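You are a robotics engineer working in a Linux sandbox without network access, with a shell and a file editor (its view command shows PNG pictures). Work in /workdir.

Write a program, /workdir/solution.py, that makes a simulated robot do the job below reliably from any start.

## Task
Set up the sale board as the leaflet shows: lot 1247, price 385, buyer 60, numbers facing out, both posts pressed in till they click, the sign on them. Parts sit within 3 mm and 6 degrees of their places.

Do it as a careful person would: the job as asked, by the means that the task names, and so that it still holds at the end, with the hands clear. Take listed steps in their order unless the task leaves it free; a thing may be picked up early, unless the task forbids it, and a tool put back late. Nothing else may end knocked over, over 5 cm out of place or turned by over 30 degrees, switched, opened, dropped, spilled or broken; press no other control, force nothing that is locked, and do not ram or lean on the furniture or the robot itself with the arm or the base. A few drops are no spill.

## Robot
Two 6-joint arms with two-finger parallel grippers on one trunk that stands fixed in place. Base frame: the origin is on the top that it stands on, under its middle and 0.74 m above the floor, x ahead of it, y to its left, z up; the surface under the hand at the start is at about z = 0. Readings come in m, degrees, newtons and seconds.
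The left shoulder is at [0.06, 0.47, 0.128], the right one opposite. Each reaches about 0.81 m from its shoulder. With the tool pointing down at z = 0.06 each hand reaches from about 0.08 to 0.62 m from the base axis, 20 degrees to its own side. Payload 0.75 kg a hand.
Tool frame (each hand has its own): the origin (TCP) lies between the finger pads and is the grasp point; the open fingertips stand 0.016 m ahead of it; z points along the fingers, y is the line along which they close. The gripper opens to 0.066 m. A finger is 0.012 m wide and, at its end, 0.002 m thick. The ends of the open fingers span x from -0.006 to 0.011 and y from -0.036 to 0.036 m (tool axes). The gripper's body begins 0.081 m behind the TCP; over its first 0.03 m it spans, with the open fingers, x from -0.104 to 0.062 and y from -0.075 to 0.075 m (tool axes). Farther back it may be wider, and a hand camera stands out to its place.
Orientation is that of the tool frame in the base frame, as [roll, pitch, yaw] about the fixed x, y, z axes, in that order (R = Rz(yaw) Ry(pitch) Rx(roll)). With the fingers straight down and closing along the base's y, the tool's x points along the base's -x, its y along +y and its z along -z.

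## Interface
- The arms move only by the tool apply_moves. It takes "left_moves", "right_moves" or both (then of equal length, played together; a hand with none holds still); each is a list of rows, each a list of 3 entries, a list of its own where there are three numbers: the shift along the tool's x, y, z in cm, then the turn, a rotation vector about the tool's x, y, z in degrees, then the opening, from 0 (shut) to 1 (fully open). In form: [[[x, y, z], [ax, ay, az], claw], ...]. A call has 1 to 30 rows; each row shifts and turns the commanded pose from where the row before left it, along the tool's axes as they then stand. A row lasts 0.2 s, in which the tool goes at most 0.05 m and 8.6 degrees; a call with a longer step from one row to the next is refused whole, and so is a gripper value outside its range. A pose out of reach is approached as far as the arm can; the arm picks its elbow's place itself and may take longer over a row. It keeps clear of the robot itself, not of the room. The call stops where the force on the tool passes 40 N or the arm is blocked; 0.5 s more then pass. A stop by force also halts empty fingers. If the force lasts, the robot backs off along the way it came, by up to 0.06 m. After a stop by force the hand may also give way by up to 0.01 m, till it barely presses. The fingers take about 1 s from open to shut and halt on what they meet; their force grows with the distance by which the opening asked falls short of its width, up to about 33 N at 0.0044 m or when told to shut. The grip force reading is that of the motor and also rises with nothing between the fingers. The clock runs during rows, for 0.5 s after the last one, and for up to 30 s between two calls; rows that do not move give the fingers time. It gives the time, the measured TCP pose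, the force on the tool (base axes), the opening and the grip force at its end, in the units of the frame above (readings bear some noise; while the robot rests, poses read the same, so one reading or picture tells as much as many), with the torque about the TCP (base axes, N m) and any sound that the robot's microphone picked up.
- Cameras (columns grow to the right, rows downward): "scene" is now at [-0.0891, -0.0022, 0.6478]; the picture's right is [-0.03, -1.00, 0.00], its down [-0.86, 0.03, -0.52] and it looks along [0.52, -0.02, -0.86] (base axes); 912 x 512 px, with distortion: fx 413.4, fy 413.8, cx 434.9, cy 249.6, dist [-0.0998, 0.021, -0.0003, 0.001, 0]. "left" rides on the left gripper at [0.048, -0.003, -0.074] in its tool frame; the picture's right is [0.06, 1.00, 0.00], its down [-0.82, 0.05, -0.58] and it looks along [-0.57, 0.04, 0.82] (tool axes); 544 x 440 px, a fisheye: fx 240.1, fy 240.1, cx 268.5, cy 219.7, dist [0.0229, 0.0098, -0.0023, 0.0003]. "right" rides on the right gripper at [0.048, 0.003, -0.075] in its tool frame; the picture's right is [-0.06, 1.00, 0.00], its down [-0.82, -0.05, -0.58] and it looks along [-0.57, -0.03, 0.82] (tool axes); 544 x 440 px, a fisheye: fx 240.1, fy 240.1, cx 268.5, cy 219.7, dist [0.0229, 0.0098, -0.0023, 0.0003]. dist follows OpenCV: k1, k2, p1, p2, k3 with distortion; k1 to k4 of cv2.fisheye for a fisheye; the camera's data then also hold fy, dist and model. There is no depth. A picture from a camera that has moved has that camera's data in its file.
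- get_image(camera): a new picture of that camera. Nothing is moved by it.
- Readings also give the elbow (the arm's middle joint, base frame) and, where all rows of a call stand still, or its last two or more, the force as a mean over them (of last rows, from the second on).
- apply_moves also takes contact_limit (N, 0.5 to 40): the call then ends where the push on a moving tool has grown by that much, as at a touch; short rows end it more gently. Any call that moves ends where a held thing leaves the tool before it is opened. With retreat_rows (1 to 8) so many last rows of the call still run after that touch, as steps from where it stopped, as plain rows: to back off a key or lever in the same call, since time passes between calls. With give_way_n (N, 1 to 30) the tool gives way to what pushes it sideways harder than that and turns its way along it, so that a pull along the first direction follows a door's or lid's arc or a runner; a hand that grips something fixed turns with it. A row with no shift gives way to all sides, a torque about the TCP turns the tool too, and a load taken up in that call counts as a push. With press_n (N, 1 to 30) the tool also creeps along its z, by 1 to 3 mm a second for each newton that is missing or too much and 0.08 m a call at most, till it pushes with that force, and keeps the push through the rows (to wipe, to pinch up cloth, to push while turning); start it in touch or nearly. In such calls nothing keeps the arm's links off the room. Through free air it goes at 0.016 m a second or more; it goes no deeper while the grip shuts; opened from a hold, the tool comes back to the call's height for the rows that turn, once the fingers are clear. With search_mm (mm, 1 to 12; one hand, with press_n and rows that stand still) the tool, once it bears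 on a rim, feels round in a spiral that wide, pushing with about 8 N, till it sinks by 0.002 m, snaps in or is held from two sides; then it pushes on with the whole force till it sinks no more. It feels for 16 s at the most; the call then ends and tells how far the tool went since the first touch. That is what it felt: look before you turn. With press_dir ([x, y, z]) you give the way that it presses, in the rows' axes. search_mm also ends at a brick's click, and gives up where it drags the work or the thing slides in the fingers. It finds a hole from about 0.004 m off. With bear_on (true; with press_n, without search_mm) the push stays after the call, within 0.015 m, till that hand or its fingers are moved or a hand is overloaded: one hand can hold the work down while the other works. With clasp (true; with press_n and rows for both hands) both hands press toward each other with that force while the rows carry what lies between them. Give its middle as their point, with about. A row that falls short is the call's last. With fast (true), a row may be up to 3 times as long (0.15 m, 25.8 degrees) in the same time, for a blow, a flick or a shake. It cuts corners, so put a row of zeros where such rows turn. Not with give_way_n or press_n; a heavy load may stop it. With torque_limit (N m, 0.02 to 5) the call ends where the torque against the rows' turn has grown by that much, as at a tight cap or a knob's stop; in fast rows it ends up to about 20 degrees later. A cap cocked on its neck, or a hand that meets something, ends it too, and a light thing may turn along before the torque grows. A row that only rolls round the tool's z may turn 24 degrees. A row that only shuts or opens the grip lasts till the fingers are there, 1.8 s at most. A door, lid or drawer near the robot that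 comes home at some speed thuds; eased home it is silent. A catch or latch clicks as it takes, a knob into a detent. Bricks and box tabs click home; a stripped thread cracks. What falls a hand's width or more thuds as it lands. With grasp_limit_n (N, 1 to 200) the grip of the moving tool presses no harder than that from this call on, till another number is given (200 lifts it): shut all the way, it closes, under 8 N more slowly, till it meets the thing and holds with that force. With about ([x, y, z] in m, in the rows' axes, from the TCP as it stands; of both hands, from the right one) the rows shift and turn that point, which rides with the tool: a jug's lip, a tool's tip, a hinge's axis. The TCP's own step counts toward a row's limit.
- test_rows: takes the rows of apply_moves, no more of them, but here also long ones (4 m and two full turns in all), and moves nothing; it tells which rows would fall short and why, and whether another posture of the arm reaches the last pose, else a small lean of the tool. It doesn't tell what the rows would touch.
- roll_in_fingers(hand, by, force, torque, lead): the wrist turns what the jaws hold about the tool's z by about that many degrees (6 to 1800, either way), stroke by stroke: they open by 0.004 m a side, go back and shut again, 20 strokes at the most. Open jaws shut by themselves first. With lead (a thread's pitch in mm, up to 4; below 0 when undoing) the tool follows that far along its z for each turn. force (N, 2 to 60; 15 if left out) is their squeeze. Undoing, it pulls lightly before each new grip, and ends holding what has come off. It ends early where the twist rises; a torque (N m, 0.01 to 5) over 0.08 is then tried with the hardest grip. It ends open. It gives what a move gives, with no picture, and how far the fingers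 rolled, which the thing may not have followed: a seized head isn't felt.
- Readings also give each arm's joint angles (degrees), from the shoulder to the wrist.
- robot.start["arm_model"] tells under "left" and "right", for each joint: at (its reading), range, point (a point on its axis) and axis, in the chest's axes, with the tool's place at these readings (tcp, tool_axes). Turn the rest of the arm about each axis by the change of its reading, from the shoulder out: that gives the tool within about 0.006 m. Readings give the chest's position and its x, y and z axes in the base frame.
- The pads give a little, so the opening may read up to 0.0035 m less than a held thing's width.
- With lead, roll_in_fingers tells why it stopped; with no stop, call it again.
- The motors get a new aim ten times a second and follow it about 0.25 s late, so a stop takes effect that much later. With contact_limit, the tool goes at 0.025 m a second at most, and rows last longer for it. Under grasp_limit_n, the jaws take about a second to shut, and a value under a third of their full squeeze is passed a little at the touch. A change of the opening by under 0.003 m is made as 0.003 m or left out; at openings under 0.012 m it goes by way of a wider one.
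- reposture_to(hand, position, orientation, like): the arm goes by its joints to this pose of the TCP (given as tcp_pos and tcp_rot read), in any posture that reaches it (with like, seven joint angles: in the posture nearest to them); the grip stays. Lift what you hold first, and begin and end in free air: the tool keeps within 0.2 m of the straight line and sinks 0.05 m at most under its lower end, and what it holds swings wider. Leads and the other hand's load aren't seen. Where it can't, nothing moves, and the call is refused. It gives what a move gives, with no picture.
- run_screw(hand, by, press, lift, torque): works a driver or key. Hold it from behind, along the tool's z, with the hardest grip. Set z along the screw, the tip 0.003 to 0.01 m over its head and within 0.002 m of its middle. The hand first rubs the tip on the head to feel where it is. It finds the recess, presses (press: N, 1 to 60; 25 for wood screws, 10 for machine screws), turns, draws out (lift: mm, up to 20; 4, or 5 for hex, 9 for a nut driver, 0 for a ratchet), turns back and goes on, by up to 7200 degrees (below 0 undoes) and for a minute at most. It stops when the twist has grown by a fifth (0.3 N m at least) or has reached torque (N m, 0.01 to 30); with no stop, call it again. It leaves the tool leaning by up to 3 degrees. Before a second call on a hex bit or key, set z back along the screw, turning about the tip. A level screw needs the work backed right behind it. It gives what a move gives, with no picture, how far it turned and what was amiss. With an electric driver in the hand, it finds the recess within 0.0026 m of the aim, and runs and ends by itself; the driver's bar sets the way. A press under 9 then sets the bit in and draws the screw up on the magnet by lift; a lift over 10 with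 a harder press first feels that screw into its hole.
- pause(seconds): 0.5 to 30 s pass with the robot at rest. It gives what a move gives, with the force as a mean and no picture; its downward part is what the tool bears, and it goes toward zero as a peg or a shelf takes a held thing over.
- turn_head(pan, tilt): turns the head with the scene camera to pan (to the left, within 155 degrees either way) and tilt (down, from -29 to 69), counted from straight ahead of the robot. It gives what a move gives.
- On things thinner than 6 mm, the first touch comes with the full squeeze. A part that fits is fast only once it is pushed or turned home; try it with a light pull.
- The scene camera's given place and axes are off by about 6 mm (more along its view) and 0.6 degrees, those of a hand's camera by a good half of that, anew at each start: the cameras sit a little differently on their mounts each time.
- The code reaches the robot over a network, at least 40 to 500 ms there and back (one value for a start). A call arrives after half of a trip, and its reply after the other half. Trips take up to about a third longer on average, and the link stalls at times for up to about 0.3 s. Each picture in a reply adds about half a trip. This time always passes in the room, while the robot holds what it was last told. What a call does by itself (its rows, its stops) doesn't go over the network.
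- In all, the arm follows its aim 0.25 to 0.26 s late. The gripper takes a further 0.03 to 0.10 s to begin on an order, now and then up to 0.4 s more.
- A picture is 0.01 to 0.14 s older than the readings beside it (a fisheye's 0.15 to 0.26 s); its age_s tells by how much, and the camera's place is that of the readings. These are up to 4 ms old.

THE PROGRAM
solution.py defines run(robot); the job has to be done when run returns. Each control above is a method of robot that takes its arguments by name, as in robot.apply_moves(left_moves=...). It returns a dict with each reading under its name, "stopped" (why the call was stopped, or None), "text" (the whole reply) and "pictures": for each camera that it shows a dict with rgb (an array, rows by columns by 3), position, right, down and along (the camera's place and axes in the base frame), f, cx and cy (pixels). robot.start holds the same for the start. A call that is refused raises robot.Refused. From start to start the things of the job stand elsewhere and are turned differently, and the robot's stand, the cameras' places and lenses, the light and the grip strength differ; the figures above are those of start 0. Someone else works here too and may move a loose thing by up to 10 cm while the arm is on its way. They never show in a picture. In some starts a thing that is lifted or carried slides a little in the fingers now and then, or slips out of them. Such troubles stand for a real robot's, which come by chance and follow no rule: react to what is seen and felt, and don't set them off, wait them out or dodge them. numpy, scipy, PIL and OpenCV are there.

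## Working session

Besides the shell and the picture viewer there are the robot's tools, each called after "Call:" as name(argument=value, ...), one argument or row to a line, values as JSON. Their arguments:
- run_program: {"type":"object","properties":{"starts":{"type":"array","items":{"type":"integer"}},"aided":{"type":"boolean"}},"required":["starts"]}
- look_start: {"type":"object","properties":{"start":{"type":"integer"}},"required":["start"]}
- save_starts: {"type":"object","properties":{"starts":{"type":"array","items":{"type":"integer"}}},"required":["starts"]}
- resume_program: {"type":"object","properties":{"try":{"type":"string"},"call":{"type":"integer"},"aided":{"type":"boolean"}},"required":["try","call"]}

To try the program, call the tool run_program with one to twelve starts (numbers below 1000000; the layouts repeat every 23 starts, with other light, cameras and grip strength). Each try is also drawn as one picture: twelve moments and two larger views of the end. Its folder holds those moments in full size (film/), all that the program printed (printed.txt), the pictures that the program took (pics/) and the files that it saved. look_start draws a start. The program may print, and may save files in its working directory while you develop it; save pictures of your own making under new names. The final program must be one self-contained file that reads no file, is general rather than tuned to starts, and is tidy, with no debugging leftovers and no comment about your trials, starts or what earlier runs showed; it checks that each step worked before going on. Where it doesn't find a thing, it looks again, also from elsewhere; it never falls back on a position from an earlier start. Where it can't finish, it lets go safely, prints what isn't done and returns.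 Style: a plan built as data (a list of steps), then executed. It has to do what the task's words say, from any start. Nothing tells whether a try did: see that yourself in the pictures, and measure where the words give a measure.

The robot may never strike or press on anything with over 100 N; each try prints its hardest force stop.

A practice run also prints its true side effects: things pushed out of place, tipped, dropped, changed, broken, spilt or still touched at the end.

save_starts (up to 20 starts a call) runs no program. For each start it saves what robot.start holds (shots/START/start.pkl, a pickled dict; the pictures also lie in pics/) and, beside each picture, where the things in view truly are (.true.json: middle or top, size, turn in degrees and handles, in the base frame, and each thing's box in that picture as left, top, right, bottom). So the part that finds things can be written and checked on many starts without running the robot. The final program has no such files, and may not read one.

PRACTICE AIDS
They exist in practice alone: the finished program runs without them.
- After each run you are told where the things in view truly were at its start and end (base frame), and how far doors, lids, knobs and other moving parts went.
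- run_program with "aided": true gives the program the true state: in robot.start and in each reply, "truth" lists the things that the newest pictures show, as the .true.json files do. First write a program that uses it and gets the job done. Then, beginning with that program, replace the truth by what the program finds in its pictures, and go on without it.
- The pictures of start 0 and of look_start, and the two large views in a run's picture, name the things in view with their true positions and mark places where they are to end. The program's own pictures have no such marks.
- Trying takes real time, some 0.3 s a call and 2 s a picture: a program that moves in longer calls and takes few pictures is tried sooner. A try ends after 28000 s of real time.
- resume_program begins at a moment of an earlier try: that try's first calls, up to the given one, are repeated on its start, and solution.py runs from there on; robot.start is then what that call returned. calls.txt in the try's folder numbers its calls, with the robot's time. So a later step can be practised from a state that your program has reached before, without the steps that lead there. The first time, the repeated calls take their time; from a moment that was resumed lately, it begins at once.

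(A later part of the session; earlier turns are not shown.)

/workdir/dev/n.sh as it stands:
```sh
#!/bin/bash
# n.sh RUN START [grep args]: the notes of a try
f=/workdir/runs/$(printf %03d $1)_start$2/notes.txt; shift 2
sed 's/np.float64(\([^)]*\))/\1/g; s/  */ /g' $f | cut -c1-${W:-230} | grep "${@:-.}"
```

```bash
cd /workdir; W=140 dev/n.sh 16 0 -A34 -m1 '== the left post' | grep -v 'home 0'; echo; W=140 dev/n.sh 16 3 -A200 -m1 '== the left post' | grep -v 'home 0\|miss scene\|plan'
```

```text
[313 t=568.6] ===== the left post
[313 t=568.6] plan 1.4 [(0, 'r', 125, 0.4), (8, 'r', 125, 1.0)]
[313 t=568.6] plan 1.3 [(0, 'r', 307, 0.4), (1, 'r', 307, 0.9)]
[317 t=575.5] home 1 [-0.35 0.01 0.01] [-0.34 0.21 0.11]
[318 t=577.0] shut post 12.6 for 14.0
[319 t=578.9] plan 0.9 [(0, 'r', 312, 0.4), (1, 'r', 312, 0.9)]
[321 t=584.2] miss right board 9 [(130, 0.78, 0.96, 1), (127, 0.89, 0.99, 0)]
[325 t=589.8] home 1 [-1.17 0.17 -0.61] [-0.01 -0.12 -0.06]
[327 t=591.5] home 2 [-1.12 0.43 -2.57] [ 0.07 -0.1 -0.05]
[329 t=592.9] home 3 [-1.09 0.47 -2.85] [ 0.07 -0.12 -0.06]
[330 t=594.8] entered -0.3
[331 t=611.9] felt 4.1 lbow: [0.1969, -0.284, 0.3289]
right joints allow a turn about the tool's z of: [20.0, -320.0]
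the right tool went since the first touch: [0.0008, 0.0055, -0.0051]
chest position: [0.0, 0.0001, 0.128]
chest axes: [[1.0, 0.0, 0.0002], [0.0, 1.0, 0.0], [-0.0002, 0.0, 1.0]]
head pan, tilt: [-1.8, 58.9]
[332 t=613.9] lowered to 20.2 3 [ 6. 11. 19.]
[333 t=616.4] lowered to 19.2 9 [ 7. 13. 24.]
[334 t=617.4] apply_moves {'heard': 'thud'}
[336 t=619.2] miss right post 14 [(33, 0.28, 0.0, 2), (36, 0.34, 0.0, 3)]
[336 t=619.2] lost post 14
[336 t=619.2] TROUBLE the post does not show where it should
[339 t=628.7] found scene post 14 [0.49 0.22 0.01] [ 0. -1. 0.] 0.89 0.92
[339 t=628.7] ===== the left post
[339 t=628.7] plan 1.4 [(0, 'r', 125, 0.4), (8, 'r', 125, 1.0)]
[343 t=640.0] home 1 [-1.25 -2.14 -0.9 ] [ 0. -0.15 -0.29]
[345 t=641.5] home 2 [-0.72 -0.64 -0.07] [-0.05 0.25 -0.23]
[346 t=642.9] shut post 12.9 for 14.0

[264 t=551.4] ===== the left post
[268 t=559.2] home 1 [ 1.12 -0.16 -0.88] [0.04 0.12 0.1 ]
[269 t=561.0] shut post 12.8 for 14.0
[276 t=572.5] home 1 [1.91 1.01 1.45] [0.05 0.23 0.19]
[278 t=574.4] home 2 [1.39 1.2 1.97] [0.44 0.36 0.28]
[280 t=576.5] home 3 [ 0.14 0.28 -0.27] [-0.17 -0.01 0.21]
[281 t=579.3] entered 6.7
[282 t=581.1] lowered to 0.1 3 [ 5. 5. 12.]
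[285 t=585.6] put post [ 0.15 0.3 1.27 0.06 0.07 -0.12]
[288 t=595.0] ===== the left post
[292 t=601.6] home 1 [-1.95 1.14 1.49] [-0.26 -0.19 -0.17]
[294 t=604.1] home 1 [-1.84 0.59 -0.53] [-0. -0.14 -0.02]
[295 t=606.1] shut post 7.0 for 8.0
[296 t=607.7] apply_moves {'heard': 'snap'}
[296 t=607.7] pressed 12 [-0.08 0.1 1.29] [ 2. 2. 22.]
[301 t=615.9] ===== the right post
[303 t=620.0] lost post 14
[303 t=620.0] TROUBLE the post does not show where it should
[305 t=623.6] found scene post 14 [ 0.28 -0.38 0. ] [0. 0. 1.] 1.0 0.98
[305 t=623.6] ===== the right post
[307 t=631.5] miss right post 14 [(20, 0.48, 0.55, 0), (20, 0.53, 0.54, 0)]
[309 t=634.0] home 1 [-2.42 1.34 -1.47] [-0.27 -0.26 0.24]
[311 t=636.0] home 2 [-1.45 1.19 -0.07] [ 0.13 -0.1 -0.49]
[312 t=637.9] shut post 12.8 for 14.0
[317 t=648.7] miss right post 14 [(36, 0.37, 0.89, 1), (40, 0.75, 0.88, 2)]
[319 t=651.1] home 1 [-0.48 0.56 0.55] [ 0.04 -0.17 0.37]
[320 t=653.6] entered 8.0
[321 t=655.8] lowered to 6.2 3 [ 6. 8. 17.]
[322 t=657.9] apply_moves {'heard': 'snap'}
[322 t=657.9] lowered to 4.1 9 [ 5. 5. 23.]
[325 t=661.3] miss right post 14 [(26, 0.28, 0.37, 2), (26, 0.38, 0.42, 3)]
[325 t=661.3] lost post 14
[325 t=661.3] TROUBLE the post does not show where it should
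[327 t=667.8] ===== the sign
[332 t=681.9] home 1 [-1.95 -0.35 -0.48] [-0.05 -0. -0.02]
[333 t=683.7] shut sign 17.7 for 18.0
[340 t=695.9] home 1 [ 0.21 -0.84 2.04] [-0.32 -0.46 -0.15]
[342 t=697.7] home 2 [ 0.27 -0.9 2.02] [-0.3 -0.43 -0.15]
[343 t=699.9] entered 9.9
[344 t=701.5] lowered to -2.0 3 [ 8. -13. 3.]
[347 t=705.5] put sign [-0.62 -1.02 -1.8 -0.24 0.15 0.02]
```

```bash
cd /workdir; wc -l src/*; ls; ls dev; ls runs 2>/dev/null | tail
```

```text
  129 src/10_geometry.py
  166 src/20_shapes.py
  284 src/30_view.py
   55 src/35_digits.py
  336 src/40_belief.py
   96 src/60_paths.py
  204 src/65_planner.py
  145 src/70_arms.py
  385 src/80_job.py
 1800 total
dev
pics
runs
shots
solution.py
src
start0
a1.py
a2.py
a3.py
a4.py
build.py
e1.py
e2.py
e3.py
e4.py
ed.py
ev.py
fake.py
feas.py
feas2.py
feas3.py
fitlib.py
fk.py
font.txt
g1.py
g2.py
g3.py
g4.py
glyphs.pkl
hook.py
hs.py
kin.py
lib.py
m0.png
m1.png
m2.png
m3.png
m4.png
m5.png
mkb.py
mont.py
n.sh
ov.py
p_survey.py
p_waist.py
pl1.py
pl2.py
plot.py
probe_base.py
reach.py
replay.py
rp.py
s1.py
s2.py
s3.py
s4.py
s5.py
t1.py
t10.py
t11.py
t12.py
t2.py
t3.py
t4.py
t5.py
t6.py
t7.py
t8.py
t9.py
tile.py
v.png
v45.png
v57.png
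views.pkl
views2.pkl
views3.pkl
vis.py
worst.py
013_start7
014_start0
014_start3
014_start7
015_start0
015_start3
015_start7
016_start0
016_start3
016_start7
```

```bash
cd /workdir; cat src/10_geometry.py src/20_shapes.py src/30_view.py
```

```text
"""Sets up the sale board: number blocks into their pockets, two posts pressed home, the sign on top.

One Kalman filter holds the arms' and cameras' errors and the pose of every thing; it is fed by
fitting edge models of the things to the pictures. A planner picks hand, grip and path for each move.
Metres and radians throughout; a pose is a 4 x 4 matrix; a thing's frame has x to its right, y to
its back and z up, with the origin in the middle of its foot.
"""
import contextlib
import itertools
from collections import Counter, namedtuple

import cv2
import numpy as np
from scipy.spatial import ConvexHull
from scipy.spatial.transform import Rotation

MM, DEG = 1e-3, np.pi / 180
HANDS = ('left', 'right')
UP = np.array([0., 0., 1.])


class Trouble(Exception):
    """A step went otherwise than planned."""


# ---------------------------------------------------------------- poses

def pose(position=(0, 0, 0), rotation=np.eye(3)):
    position, rotation = np.asarray(position, float), np.asarray(rotation, float)
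    T = np.zeros(np.broadcast_shapes(position.shape[:-1], rotation.shape[:-2]) + (4, 4))
    T[..., :3, :3], T[..., :3, 3], T[..., 3, 3] = rotation, position, 1
    return T


def turn(axis, angle):
    """The pose turned about axis 0, 1 or 2; angle may be an array."""
    i, j = (axis + 1) % 3, (axis + 2) % 3
    T = np.zeros(np.shape(angle) + (4, 4))
    T[..., axis, axis] = T[..., 3, 3] = 1
    T[..., i, i] = T[..., j, j] = np.cos(angle)
    T[..., j, i] = np.sin(angle)
    T[..., i, j] = -T[..., j, i]
    return T


def shift(x=0., y=0., z=0.):
    return pose((x, y, z))


def inv(T):
    R = np.swapaxes(T[..., :3, :3], -1, -2)
    return pose(-(R @ T[..., :3, 3:])[..., 0], R)


def apply(T, points):
    return np.atleast_2d(points) @ np.swapaxes(T[..., :3, :3], -1, -2) + T[..., None, :3, 3]


def twist(d):
    """The pose of a shift and a rotation vector."""
    return pose(d[..., :3], Rotation.from_rotvec(d[..., 3:]).as_matrix())


def untwist(T):
    return np.concatenate([T[..., :3, 3], Rotation.from_matrix(T[..., :3, :3]).as_rotvec()], -1)


def carry(T):
    """The matrix that takes a small twist in the frame T to the same motion in T's parent frame."""
    R = T[:3, :3]
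    return np.block([[R, np.cross(T[:3, 3], R.T).T], [np.zeros((3, 3)), R]])


def norm(v):
    return np.linalg.norm(v, axis=-1)


def unit(v):
    return v / (norm(v)[..., None] + 1e-12)


# ---------------------------------------------------------------- the arms' kinematics

SHOULDER = {'left': np.array([.06, .47, .128]), 'right': np.array([.06, -.47, .128])}
ELBOW, FOREARM, HAND_LENGTH = np.array([.0595, 0, .3]), .3, .2
JOINT_LOW = {hand: np.array([waist, -95, 34, -120, 14, -170]) * DEG for hand, waist in zip(HANDS, (-75, -60))}
JOINT_HIGH = {hand: np.array([waist, 66, 165, 120, 121, 170]) * DEG for hand, waist in zip(HANDS, (60, 75))}


def links(hand, q):
    """The frames of the six joints and of the tool at joint angles q."""
    waist = pose(SHOULDER[hand]) @ turn(2, q[..., 0])
    shoulder = waist @ turn(1, q[..., 1])
    elbow = shoulder @ pose(ELBOW) @ turn(1, q[..., 2])
    roll = elbow @ shift(z=FOREARM) @ turn(2, q[..., 3])
    pitch = roll @ turn(1, q[..., 4])
    wrist = pitch @ turn(2, q[..., 5])
    return waist, shoulder, elbow, roll, pitch, wrist, wrist @ shift(z=HAND_LENGTH)


def forward(hand, q):
    return links(hand, q)[-1]


def inverse(hand, T):
    """The joint angles, elbow up, of a tool pose; beyond reach they are those of the stretched arm."""
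    w = T[..., :3, 3] - HAND_LENGTH * T[..., :3, 2] - SHOULDER[hand]
    upper, crook = norm(ELBOW), np.arctan2(ELBOW[0], ELBOW[2])
    bend = np.arccos(np.clip((norm(w) ** 2 - upper ** 2 - FOREARM ** 2) / (2 * upper * FOREARM), -1, 1))
    waist = np.arctan2(w[..., 1], w[..., 0])
    shoulder = (np.arctan2(norm(w[..., :2]), w[..., 2]) - crook
                - np.arctan2(FOREARM * np.sin(bend), upper + FOREARM * np.cos(bend)))
    M = turn(1, -shoulder - bend - crook) @ turn(2, -waist) @ T
    return np.stack([waist, shoulder, bend + crook, np.arctan2(M[..., 1, 2], M[..., 0, 2]),
                     np.arccos(np.clip(M[..., 2, 2], -1, 1)), np.arctan2(M[..., 2, 1], -M[..., 2, 0])], -1)


def leeway(hand, q):
    """How far the joints are from the ends of their working ranges (below 0: outside)."""
    return np.minimum(q - JOINT_LOW[hand], JOINT_HIGH[hand] - q).min(-1)


def jacobian(hand, q):
    """The tool's speed and spin (base axes) for each joint's speed."""
    *frames, tool = links(hand, q)
    axes = np.array([F[:3, k] for F, k in zip(frames, (2, 1, 1, 2, 1, 2))])
    return np.hstack([np.cross(axes, [tool[:3, 3] - F[:3, 3] for F in frames]), axes]).T


# ---------------------------------------------------------------- shapes

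# Each paint's colour on an upright face and on a level one.
PAINTS = dict(mat=((108, 140, 118), (108, 140, 118)), wood=((120, 88, 44), (175, 140, 91)),
              white=((172, 180, 165), (223, 230, 218)), yellow=((156, 132, 25), (224, 204, 126)),
              blue=((35, 77, 104), (87, 134, 180)), red=((86, 40, 33), (141, 70, 68)),
              brass=((130, 98, 18), (140, 110, 40)), pine=((147, 131, 87), (200, 178, 135)),
              robot=((38, 42, 40), (48, 53, 50)))
PALETTE, ROOM_COLOUR = np.array(list(PAINTS.values()), float), np.array([185, 194, 185])
MAT, WOOD, WHITE = (list(PAINTS).index(paint) for paint in ('mat', 'wood', 'white'))
MOST_PLANES = 14


def box(x0, x1, y0, y1, z0, z1):
    return np.array(list(itertools.product((x0, x1), (y0, y1), (z0, z1)))) * MM


def ring(radius, z, x=0, y=0):
    a = np.arange(12) * 30 * DEG
    return np.c_[x + radius * np.cos(a), y + radius * np.sin(a), np.full(12, z)] * MM


def rod(radius, z0, z1, x=0, y=0):
    return np.vstack([ring(radius, z0, x, y), ring(radius, z1, x, y)])


class Shape:
    """Convex solids, each (corners, paint), and the rims of holes in their tops.

    An edge is its two ends and the normals of its two faces; those of the rims come last.
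    """

    def __init__(self, solids, rims=()):
        planes, edges, owners = [], [], []
        for n, (corners, _) in enumerate(solids):
            hull = ConvexHull(corners)
            faces = np.round(hull.equations, 6) + 0.
            planes.append(np.resize(np.unique(faces, axis=0), (MOST_PLANES, 4)))
            for f, triangle in enumerate(hull.simplices):
                for k, g in enumerate(hull.neighbors[f]):
                    if g > f and faces[f, :3] @ faces[g, :3] < .9999:
                        edges.append([*corners[np.delete(triangle, k)], faces[f, :3], faces[g, :3]])
                        owners.append(n)
        for rim in rims:
            edges += [[a, b, UP, UP] for a, b in zip(rim, np.roll(rim, -1, 0))]
        self.edges, self.planes = np.array(edges), np.array(planes)
        self.corners = [corners for corners, _ in solids]
        self.paints = np.array([list(PAINTS).index(paint) for _, paint in solids])
        self.edge_paints = self.paints[owners]
        self.centres = np.array([corners.mean(0) for corners in self.corners])
        self.radii = np.array([norm(corners - corners.mean(0)).max() for corners in self.corners])
        self.low, self.high = np.vstack(self.corners).min(0), np.vstack(self.corners).max(0)
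        self.middle = (self.low + self.high) / 2
        self.outline = np.vstack([np.linspace(a, b, 2 + int(norm(b - a) / .012)) for a, b, _, _ in self.edges])


def resting_poses(shape):
    """A shape on the table on each of its faces, the upright one first."""
    turns = [np.eye(4), turn(0, np.pi)] + [turn(axis, side * 90 * DEG) for axis in (0, 1) for side in (-1, 1)]
    return [shift(z=-apply(T, np.vstack(shape.corners))[:, 2].min()) @ T for T in turns]


def skin(corners, spacing):
    """Points all over a solid whose eight corners are ordered like those of a box."""
    c = corners.reshape(2, 2, 2, 3)
    steps = [np.linspace(0, 1, 1 + int(np.ceil(norm(np.diff(c, axis=k)).max() / spacing))) for k in range(3)]
    u = np.array(list(itertools.product(*steps)))
    u = u[((u == 0) | (u == 1)).any(1)]
    return np.einsum('ni,nj,nk,ijkd->nd', *[np.c_[1 - w, w] for w in u.T], c)


# The board's steps from the top down: paint of the row, front, back, height, line of the pockets, their count (mm).
STEPS = (('white', 12, 100, 98, 32, 4), ('yellow', -44, 12, 60, -24, 3), ('blue', -100, -44, 22, -80, 2))
POCKET_DEPTH, POST_DEPTH, POST_SHOULDER, POST_LENGTH = 14, 25, 77, 95
POCKETS = {paint: [(121 - 48 * k, y, height) for k in reversed(range(count))]
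           for paint, _, _, height, y, count in STEPS}
HOLES = [(-120, 84, 98), (120, 84, 98)]

BOARD = Shape([(box(-155, 155, front, back, 0, height), 'wood') for _, front, back, height, _, _ in STEPS]
              + [(box(-147, -57, y - 6, y + 6, height, height + 34), paint) for paint, _, _, height, y, _ in STEPS],
              [box(x - 20.7, x + 20.7, y - 9.75, y + 9.75, z, z)[[0, 4, 6, 2]]
               for row in POCKETS.values() for x, y, z in row] + [ring(7.4, z, x, y) for x, y, z in HOLES])
BLOCKS = {paint: Shape([(box(-20, 20, -9, 9, 0, 56), paint)]) for paint in POCKETS}
POST = Shape([(rod(7.1, 0, POST_SHOULDER), 'brass'), (rod(4.05, POST_SHOULDER, POST_LENGTH), 'brass')])
HOLDER = Shape([(box(-50, 50, -22, 22, 0, 24), 'pine')])
SIGN = Shape([(box(-140, 140, -9, 9, 0, 50), 'red')])
LEAFLET = Shape([(apply(shift(y=-96.5 * MM) @ turn(0, -26.9 * DEG), box(-210, 210, 0, 3, 0, 297)), 'white'),
                 (box(-210, 210, -94, 96.5, 0, 1), 'white')])
POLE_LEAN = turn(1, -12.2 * DEG)
BODY = Shape([(rod(52, 0, 40), 'robot'), (apply(POLE_LEAN, rod(36, 0, 620)), 'robot')]
             + [(corners, 'robot') for y in (-470, 470)
                for corners in (rod(108, 0, 24, 60, y), rod(62, 0, 170, 60, y), box(-140, 0, y - 42, y + 42, 0, 50))])

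# A finger's sections along the tool's z: z, then x and y (beyond the half opening) from and to (mm).
FINGER = ((16, -1.8, 8.1, 0, 2), (-20, -14.5, 15, 3.5, 18.3), (-40, -23, 23, 5.5, 27), (-68, -29, 29, 7, 29))
FINGER_PIECES = [np.array([[s[1 + i], s[3 + j], s[0]] for i in (0, 1) for j in (0, 1) for s in pair]) * MM
                 for pair in zip(FINGER, FINGER[1:])]
HAND_PIECES = [box(-36, 30, -75, 75, -100, -68), box(-104, -55, -26, 26, -130, -83), box(40, 62, -9, 9, -90, -68),
               box(-35, 35, -35, 35, -230, -100)]
FINGERS = {side: Shape([(corners * (1, side, 1), 'robot') for corners in FINGER_PIECES]) for side in (-1, 1)}
FINGERTIPS = {side: Shape([(FINGER_PIECES[0] * (1, side, 1), 'robot')]) for side in (-1, 1)}
PALM = Shape([(corners, 'robot') for corners in HAND_PIECES])
UPPER_ARM = Shape([(box(-35, 35, -48, 48, -30, 320), 'robot'), (box(0, 95, -48, 48, 265, 335), 'robot')])
LOWER_ARM = Shape([(rod(46, 0, 320), 'robot')])
FULL_OPENING = .066
PAD = np.array([3., 0, 12]) * MM


def gripper_points():
    """Points on the gripper, the side to which each opens, and the room that each needs."""
    parts = [(skin(corners * (1, side, 1), spacing * MM), side, room * MM) for side in (-1, 1)
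             for corners, spacing, room in zip(FINGER_PIECES, (8, 14, 16), (0, 2, 3))]
    parts += [(skin(corners, spacing * MM), 0, room * MM)
              for corners, spacing, room in zip(HAND_PIECES, (17, 18, 12, 26), (4, 5, 3, 10))]
    return (np.vstack([p for p, _, _ in parts]),
            *(np.concatenate([np.full(len(part[0]), part[k]) for part in parts]) for k in (1, 2)))


GRIPPER, GRIPPER_SIDE, GRIPPER_ROOM = gripper_points()


def arm_bodies(hand, q, opening):
    _, shoulder, elbow, _, _, _, tool = links(hand, q)
    return ([(UPPER_ARM, shoulder), (LOWER_ARM, elbow), (PALM, tool)]
            + [(FINGERS[side], tool @ shift(y=side * opening / 2)) for side in FINGERS])


class Solids:
    """The solids of several bodies, each (shape, pose), in the base frame."""

    def __init__(self, bodies):
        self.planes = np.vstack([shape.planes @ inv(T) for shape, T in bodies])
        self.centres = np.vstack([apply(T, shape.centres) for shape, T in bodies])
        self.radii = np.concatenate([shape.radii for shape, _ in bodies])
        self.paints = np.concatenate([shape.paints for shape, _ in bodies])
        self.owners = np.concatenate([[k] * len(shape.paints) for k, (shape, _) in enumerate(bodies)])

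    def distance(self, points, within=.05):
        """Each point's distance to the nearest solid, up to `within` (below 0: inside it)."""
        flat = points.reshape(-1, 3)
        nearest = np.full(len(flat), within)
        gaps = norm(self.centres - np.clip(self.centres, flat.min(0), flat.max(0))) - self.radii
        for k in np.flatnonzero(gaps < within):
            close = np.flatnonzero(((flat - self.centres[k]) ** 2).sum(1) < (self.radii[k] + within) ** 2)
            heights = self.planes[k, :, :3] @ flat[close].T + self.planes[k, :, 3:]
            nearest[close] = np.minimum(nearest[close], heights.max(0))
        return nearest.reshape(points.shape[:-1])

    def cast(self, origin, rays):
        """For each ray: how far it goes, and the body (-1: none), the paint and the colour that it meets."""
        depth, solid, level = np.full(len(rays), np.inf), np.full(len(rays), -1), np.zeros((len(rays), 1))
        toward = self.centres - origin
        grazing = np.where(norm(toward) > self.radii, np.sqrt(abs(norm(toward) ** 2 - self.radii ** 2)), -np.inf)
        passes = rays @ toward.T > grazing
        for k in np.flatnonzero(passes.any(0)):
            i, planes = np.flatnonzero(passes[:, k]), self.planes[k]
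            slope = rays[i] @ planes[:, :3].T + 1e-12
            t = -(planes[:, :3] @ origin + planes[:, 3]) / slope
            entries = np.where(slope < 0, t, -np.inf)
            enter, leave = entries.max(1), np.where(slope < 0, np.inf, t).min(1)
            hit = (0 < enter) & (enter < leave) & (enter < depth[i])
            depth[i[hit]], solid[i[hit]] = enter[hit], k
            level[i[hit], 0] = np.maximum(planes[entries[hit].argmax(1), 2], 0)
        paint = np.append(self.paints, MAT)[solid]
        colour = PALETTE[paint, 0] * (1 - level) + PALETTE[paint, 1] * level
        return depth, np.append(self.owners, -1)[solid], paint, colour
# ---------------------------------------------------------------- pictures

# Where a pixel may show each paint, by the logarithms of red and of blue over green, and by its green.
HUES = dict(mat=lambda r, b, g: (r < -.13) & (b < .03) & (g > 30),
            wood=lambda r, b, g: (b < -.2) & (r > .03 - .25 * b),
            white=lambda r, b, g: (abs(r + .03) < .11) & (abs(b + .055) < .125) & (g > 70),
            yellow=lambda r, b, g: (b < -.24) & (r > -.08) & (r < .07 - .22 * b),
            blue=lambda r, b, g: (r < -.15) & (b > .08),
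            red=lambda r, b, g: (r > .3) & (b > -.25),
            brass=lambda r, b, g: (r > .05) & (b < -.45),
            pine=lambda r, b, g: (r > 0) & (r < .34) & (b < -.15) & (b > -.8),
            robot=lambda r, b, g: (g < 70) & (abs(r) < .3) & (abs(b) < .3))
< truncated lines 308-321 >
... for other in PALETTE] for one in PALETTE])


class View:
    """A picture with its lens, its colours balanced on the green mat. `eye` is its camera's pose."""

    def __init__(self, camera, picture, balances, mat=None):
        self.camera, self.fisheye, self.k = camera, picture['model'] == 'fisheye', np.array(picture['dist'], float)
        self.focal, self.centre = np.array([picture['f'], picture['fy']]), np.array([picture['cx'], picture['cy']])
        axes = Rotation.from_matrix(np.c_[picture['right'], picture['down'], picture['along']])
        self.eye = self.told = pose(picture['position'], axes.as_matrix())
        rgb = cv2.GaussianBlur(picture['rgb'].astype(np.float32), (0, 0), .7) + 1
        r, g, b = rgb.transpose(2, 0, 1)
        green = (g * g > 1.25 * r * b) & (g > 1.05 * r) & (g > b) & (g > 40)
        if green.mean() > (.2 if camera in balances else .02):
            balances[camera] = (PALETTE[MAT, 0] / np.median(rgb[green], 0)).astype(np.float32)
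        self.rgb = rgb * balances.get(camera, 1)
        r, g, b = self.rgb.transpose(2, 0, 1)
        r, b = np.log(r / g), np.log(b / g)
        self.hues = np.array([HUES[paint](r, b, g) for paint in PAINTS])
        self.size, self.slopes, self.mat = np.array(g.shape[::-1]), {}, mat

    def project(self, points):
        """The pixels of points in the base frame; those outside the field get pixels far off."""
        p, k = (points - self.eye[:3, 3]) @ self.eye[:3, :3], self.k
        inside = p[..., 2:] > (.47 if self.fisheye else .4) * norm(p)[..., None]
        xy = p[..., :2] / np.where(inside, p[..., 2:], 1)
        r2 = (xy * xy).sum(-1, keepdims=True) + 1e-18
        if self.fisheye:
            angle = np.arctan(np.sqrt(r2))
            xy = xy * angle * np.polyval([*k[::-1], 1], angle * angle) / np.sqrt(r2)
        else:
            xy = xy * (np.polyval([k[4], k[1], k[0], 1], r2) + 2 * (xy @ k[[3, 2]])[..., None]) + r2 * k[[3, 2]]
        return np.where(inside, xy * self.focal + self.centre, -1e4)

    def rays(self, pixels):
        matrix = np.array([[self.focal[0], 0, self.centre[0]], [0, self.focal[1], self.centre[1]], [0, 0, 1]])
        xy = (cv2.fisheye if self.fisheye else cv2).undistortPoints(pixels[:, None].astype(float), matrix, self.k)
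        return unit(np.c_[xy[:, 0], np.ones(len(xy))]) @ self.eye[:3, :3].T

    def on_level(self, rays, height):
        """Where rays meet the level at that height."""
        return self.eye[:3, 3] + rays * (height - self.eye[2, 3]) / np.minimum(rays[..., 2:], -1e-3)

    def over_mat(self, points):
        return ((points > self.mat.min(0)) & (points < self.mat.max(0)))[..., :2].all(-1)

    def holds(self, pixels, margin=4):
        return ((pixels > margin) & (pixels < self.size - 1 - margin)).all(-1)

    def cells(self, pixels):
        """The rows and columns of pixels, for indexing."""
        nearest = np.clip(np.round(pixels), 0, self.size - 1).astype(int)
        return nearest[..., 1], nearest[..., 0]

    def colours(self, pixels):
        x, y = np.moveaxis(pixels.astype(np.float32), -1, 0)
        return cv2.remap(self.rgb, x, y, cv2.INTER_LINEAR, borderMode=cv2.BORDER_REPLICATE)

    def slope(self, blur):
        """The slopes, along the columns and the rows, of the blurred picture's tint and of its shade."""
        if blur not in self.slopes:
            soft = cv2.GaussianBlur(self.rgb, (0, 0), blur)
            soft = np.dstack([unit(soft), np.log(norm(soft) + 20)])
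            self.slopes[blur] = np.stack([cv2.Sobel(soft, -1, 1, 0), cv2.Sobel(soft, -1, 0, 1)], 2) * (blur / 3.2)
        return self.slopes[blur]

    def cover(self, corners):
        """The pixels that a convex solid covers."""
        chords = corners[:, None, None] + np.linspace(0, .5, 7)[:, None] * (corners - corners[:, None])[:, :, None]
        pixels = self.project(chords.reshape(-1, 3))
        pixels, mask = pixels[pixels[:, 0] > -1e3], np.zeros(self.size[::-1], np.uint8)
        if len(pixels) > 2:
            cv2.fillConvexPoly(mask, cv2.convexHull(np.round(pixels).astype(np.int32)), 1)
        return cv2.dilate(mask, np.ones((5, 5), np.uint8)) > 0


def anneal(score, first, jitter, rounds):
    """Hill climbing by a swarm, in steps that halve from round to round; gives the swarm, the best first."""
    swarm = first
    for n in range(rounds):
        best = swarm[np.argsort(-score(swarm, n))[:len(first) // 25]]
        swarm = np.vstack([best, *(best + RANDOM.normal(size=(12,) + best.shape) * jitter / 2 ** n)])
    return swarm[np.argsort(-score(swarm, rounds))]


def edge_marks(view, shape, T, others):
    """Points on those edges of a shape that should show. Each has the change of tint expected across it, the
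    weights of a rise and of a fall in shade, the variance of its place and its share in fixing each axis."""
    origin, focal = view.eye[:3, 3], view.focal[0]
    a, b, one, other = shape.edges.transpose(1, 0, 2)
    eye = apply(inv(T), origin)[0]
    facing = (((eye - a) * one).sum(1) > 0).astype(int) + (((eye - a) * other).sum(1) > 0)
    rim = np.arange(len(a)) >= len(shape.edge_paints)
    shown = (facing == 1) | (facing == 2) & (rim | ((one * other).sum(1) < .8))
    lengths = shown * norm(np.cross(unit(eye - a), unit(eye - b))) * focal
    counts = np.diff(np.round(np.cumsum(lengths / 4)), prepend=0).astype(int)
    edge = np.repeat(np.arange(len(a)), counts)
    along = (np.arange(len(edge)) - np.repeat(np.cumsum(counts) - counts, counts) + .5) / counts[edge]
    bisector, grazed = one + other, unit(np.cross(b - a, eye - a))
    grazed = np.where(facing[:, None] == 1, grazed * np.sign((grazed * bisector).sum(1))[:, None], unit(bisector))
    eased = EASED * (grazed - 2 * bisector / norm(bisector)[:, None] ** 2)
    points = (a + eased)[edge] + (b - a)[edge] * along[:, None]
    inside = view.holds(view.project(apply(T, points)))
    edge, points = edge[inside], points[inside]

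    spots, tangents = apply(T, points), unit((b - a)[edge]) @ T[:3, :3].T
    rays, ranges, pixels = unit(spots - origin), norm(spots - origin), view.project(spots)
    across = unit(np.cross(rays, tangents))
    normals = unit(view.project(spots + 1e-5 * tangents) - pixels)[:, ::-1] * (-1, 1)
    normals *= np.sign(((view.project(spots + 1e-5 * across) - pixels) * normals).sum(1))[:, None]
    fan = unit(rays + np.array([0, 2, -2])[:, None, None] * across / focal)
    fan[0] = unit(apply(T, points + (.1 * MM * bisector - eased)[edge]) - origin)
    depth, owner, paint, colour = (v.reshape(3, len(edge), *v.shape[1:])
                                   for v in Solids([(shape, T)] + others).cast(origin, fan.reshape(-1, 3)))
    beyond = (owner < 0) & ~view.over_mat(view.on_level(fan, 0))
    paint[beyond], colour[beyond] = WHITE, ROOM_COLOUR
    hidden = (depth[0] < ranges - 1.5 * MM) | ((owner > 0) & (depth < ranges))[1:].any(0)
    rim = rim[edge]
    hidden |= rim & ((depth < ranges - 12 * MM) | (owner > 0))[1:].any(0)
    inward = (np.cross(T[:3, 2], tangents) * across).sum(1) > 0
    colour[1, rim & inward] *= .6
    colour[2, rim & ~inward] *= .6
    tints, rises = TINT_CHANGES[paint[1], paint[2]], norm(colour[1]) > norm(colour[2])
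    shades = np.maximum(np.c_[rises, ~rises], .7 * (paint[1:] != WOOD).any(0)[:, None])
    keep = ~hidden & (tints.any(1) | (norm(colour[1] - colour[2]) > 35))
    doubts = .4 ** 2 + np.bincount(edge[keep], minlength=len(a))[edge] * (.25 ** 2 + (.2 * MM * focal / ranges) ** 2)
    shares = (1 - unit(b - a)[edge] ** 2) * np.where((owner[1] == 0) != (owner[2] == 0), 1, .4)[:, None]
    return Marks(*(v[keep] for v in (points, pixels, normals, tints, shades, doubts, shares)))


def find_edges(view, marks, reach):
    """For each mark: the pixel of the best matching edge across it, and how plain that edge is (0 to 1).
    Where the tint should change, an edge counts only as far as it does."""
    steps = np.arange(-reach - 2, reach + 2.1, .5)
    across = marks.pixels[:, None] + steps[:, None] * marks.normals[:, None]
    tangents = marks.normals[:, None, ::-1] * (-1, 1)
    profile = sum(view.colours(across + s * tangents) for s in (-1.3, 0, 1.3)) / 3
    tint, wanted = (unit(profile) * unit(marks.tints)[:, None]).sum(2), norm(marks.tints)[:, None]
    change, rise = profile[:, 4:-2] - profile[:, 2:-4], norm(profile[:, 4:-2]) - norm(profile[:, 2:-4])
    tinted = norm(change) * np.clip((tint[:, 6:] - tint[:, :-6]) / (.35 * wanted + 1e-9), 0, 1)
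    slope = .85 * np.where(wanted > 0, tinted, np.maximum(rise * marks.shades[:, :1], -rise * marks.shades[:, 1:]))
    before, here, after, steps = slope[:, :-2], slope[:, 1:-1], slope[:, 2:], steps[4:-4]
    worth = ((here >= before) & (here > after)) * np.clip(here, 0, 25) * np.exp(-.5 * (steps / (.8 * reach)) ** 2)
    best = np.arange(len(worth)), worth.argmax(1)
    bow = np.minimum(before[best] - 2 * here[best] + after[best], -1e-6)
    offsets = steps[best[1]] + .25 * np.clip((before[best] - after[best]) / bow, -1, 1)
    return marks.pixels + offsets[:, None] * marks.normals, np.clip((here[best] - 2) / 10, 0, 1) * (worth[best] > 0)


def colour_fill(view, shape, T, others):
    """The share of a shape's pixels that have the paint expected there, or None if too little of it shows."""
    spots = apply(T, np.vstack([RANDOM.dirichlet(np.full(len(corners), 2 / len(corners)), 150) @ corners
                                for corners in shape.corners]))
    pixels = view.project(spots)
    _, owner, paint, _ = Solids([(shape, T)] + others).cast(view.eye[:3, 3], unit(spots - view.eye[:3, 3]))
    own = view.holds(pixels) & (owner == 0)
    return view.hues[(paint[own], *view.cells(pixels[own]))].mean() if own.sum() > 25 else None


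def merit(fit):
    return fit.edges + .2 * fit.fill - .004 * fit.u @ fit.u - 2 / fit.count if fit else -np.inf


def fit_shape(view, shape, T, others, root, guess=None, tries=3):
    """Fits the pose T @ twist(root @ u) to the picture, where u is standard normal beforehand."""
    def pixels_at(u, points):
        return view.project(apply(T @ twist(u @ root.T), points))

    def sensitivity(u, marks):
        moved = pixels_at(u + 1e-4 * np.eye(6), marks.points) - pixels_at(u, marks.points)
        return np.clip((moved * marks.normals).sum(-1).T / 1e-4, -300, 300)

    def match(swarm, n):
        pixels = pixels_at(swarm, few.points)
        slopes = view.slope(2 ** int(np.clip(np.log2(spread) - 1 - n, 0, 3)))[view.cells(pixels)]
        steps = np.einsum('snac,na->snc', slopes, few.normals)
        tinted = np.tanh(1.5 * (steps[..., :3] * few.tints).sum(-1) / (norm(few.tints) ** 2 + 1e-9))
        shaded = np.tanh(3 * np.maximum(steps[..., 3] * few.shades[:, 0], -steps[..., 3] * few.shades[:, 1]))
        found = np.where(few.tints.any(1), tinted * (.7 + .3 * shaded), .6 * shaded)
        return (found * view.holds(pixels)).mean(1) - .003 * (swarm ** 2).sum(1)

    def refine(u):
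        for reach in (4, 3, 2):
            marks = edge_marks(view, shape, T @ twist(root @ u), others)
            if len(marks.points) < 8:
                return None
            found, plain = find_edges(view, marks, reach)
            misses, J, step = ((marks.pixels - found) * marks.normals).sum(1), sensitivity(u, marks), np.zeros(6)
            for _ in range(6):
                weights = plain / marks.doubts / (1 + ((misses + J @ step) / (.4 * reach)) ** 2) ** 2
                information = J.T * weights @ J
                step = -np.linalg.solve(information + np.eye(6), J.T * weights @ misses + u)
            u = u + step
        fitted = T @ twist(root @ u)
        close = 1 + .25 * MM * view.focal[0] / norm(fitted[:3, 3] - view.eye[:3, 3])
        met = (plain > .15) & (abs(misses + J @ step) < close)
        edges = ((met @ marks.shares + 3 * met.mean()) / (marks.shares.sum(0) + 3)).min()
        fill = colour_fill(view, shape, fitted, others)
        return None if fill is None else Fit(fitted, u, information, len(met), edges, fill)

    if guess is not None:
        return refine(np.linalg.solve(root, untwist(inv(T) @ guess)))
    marks = edge_marks(view, shape, T, others)
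    if len(marks.points) < 8:
        return None
    few = Marks(*(v[::1 + len(marks.points) // 150] for v in marks))
    spread, best = np.percentile(norm(sensitivity(np.zeros(6), few)), 80), refine(np.zeros(6))
    for _ in range(tries if spread > 1.2 else 0):
        if best and best.edges > .9:
            break
        swarm = anneal(match, 1.2 * RANDOM.normal(size=(600, 6)), .6, int(min(np.log2(spread), 4)) + 1)
        best = max(best, refine(swarm[0]), key=merit)
    return best


def likely_poses(view, shape, rest, known):
    """Poses on the mat, the likeliest first, at which a shape explains pixels that the known bodies don't."""
    covered, evidence = np.zeros(view.hues.shape, bool), np.zeros(view.hues.shape, np.float32)
    for body, T in known:
        for corners, paint in zip(body.corners, body.paints):
            covered[paint] |= view.cover(apply(T, corners))
    covered[WHITE] |= ~view.cover(view.mat)
    size = np.sort(shape.high - shape.low)
    inset = min(size[0] / 5, 10 * MM)
    for paint in set(shape.paints):
        signs = np.where(view.hues[paint] & ~covered[paint], 1., np.where(covered.any(0), 0., -1.))
        evidence[paint] = cv2.GaussianBlur(signs, (0, 0), 1)
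    pixels = np.argwhere(evidence[shape.paints[0]] > 0)[:, ::-1]
    if len(pixels) < 15:
        return []
    middle = apply(rest, shape.middle)[0]
    spots = view.on_level(view.rays(pixels[RANDOM.integers(len(pixels), size=20000)]), middle[2])
    spots = spots[view.over_mat(spots)][:3000, :2]
    if len(spots) < 100:
        return []

    a, b, one, other = np.repeat(shape.edges[:len(shape.edge_paints)], 3, 0).transpose(1, 0, 2)
    points, paints = a + (b - a) * np.resize([.17, .5, .83], len(a))[:, None], np.repeat(shape.edge_paints, 3)
    outward, lengths = inset * unit(one + other), np.sqrt(norm(b - a))

    def poses_of(swarm):
        return pose(swarm * (1, 1, 0)) @ turn(2, swarm[:, 2]) @ shift(*-middle[:2]) @ rest

    def match(swarm, _):
        T = poses_of(swarm)
        toward = apply(inv(T), view.eye[:3, 3]) - points
        outline = lengths * (((toward * one).sum(-1) > 0) != ((toward * other).sum(-1) > 0))
        inner, outer = (view.project(apply(T, points + s * outward)) for s in (-1, 1))
        gains = 1.5 * evidence[(paints, *view.cells(inner))] - evidence[(paints, *view.cells(outer))]
        return (gains * outline * view.holds(inner)).sum(1) / outline.sum(1)

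    jitter = np.array([2 * inset, 2 * inset, 6 * inset / size[2]])
    swarm = anneal(match, np.c_[spots, RANDOM.uniform(-np.pi, np.pi, len(spots))], jitter, 3)
    swarm, picks = swarm[match(swarm, 0) > .4], []
    while len(swarm) and len(picks) < 8:
        picks.append(swarm[0])
        swarm = swarm[(norm(swarm[:, :2] - swarm[0, :2]) > 3 * inset) | (np.cos(swarm[:, 2] - swarm[0, 2]) < .9)]
    return poses_of(np.array(picks)) if picks else []
```

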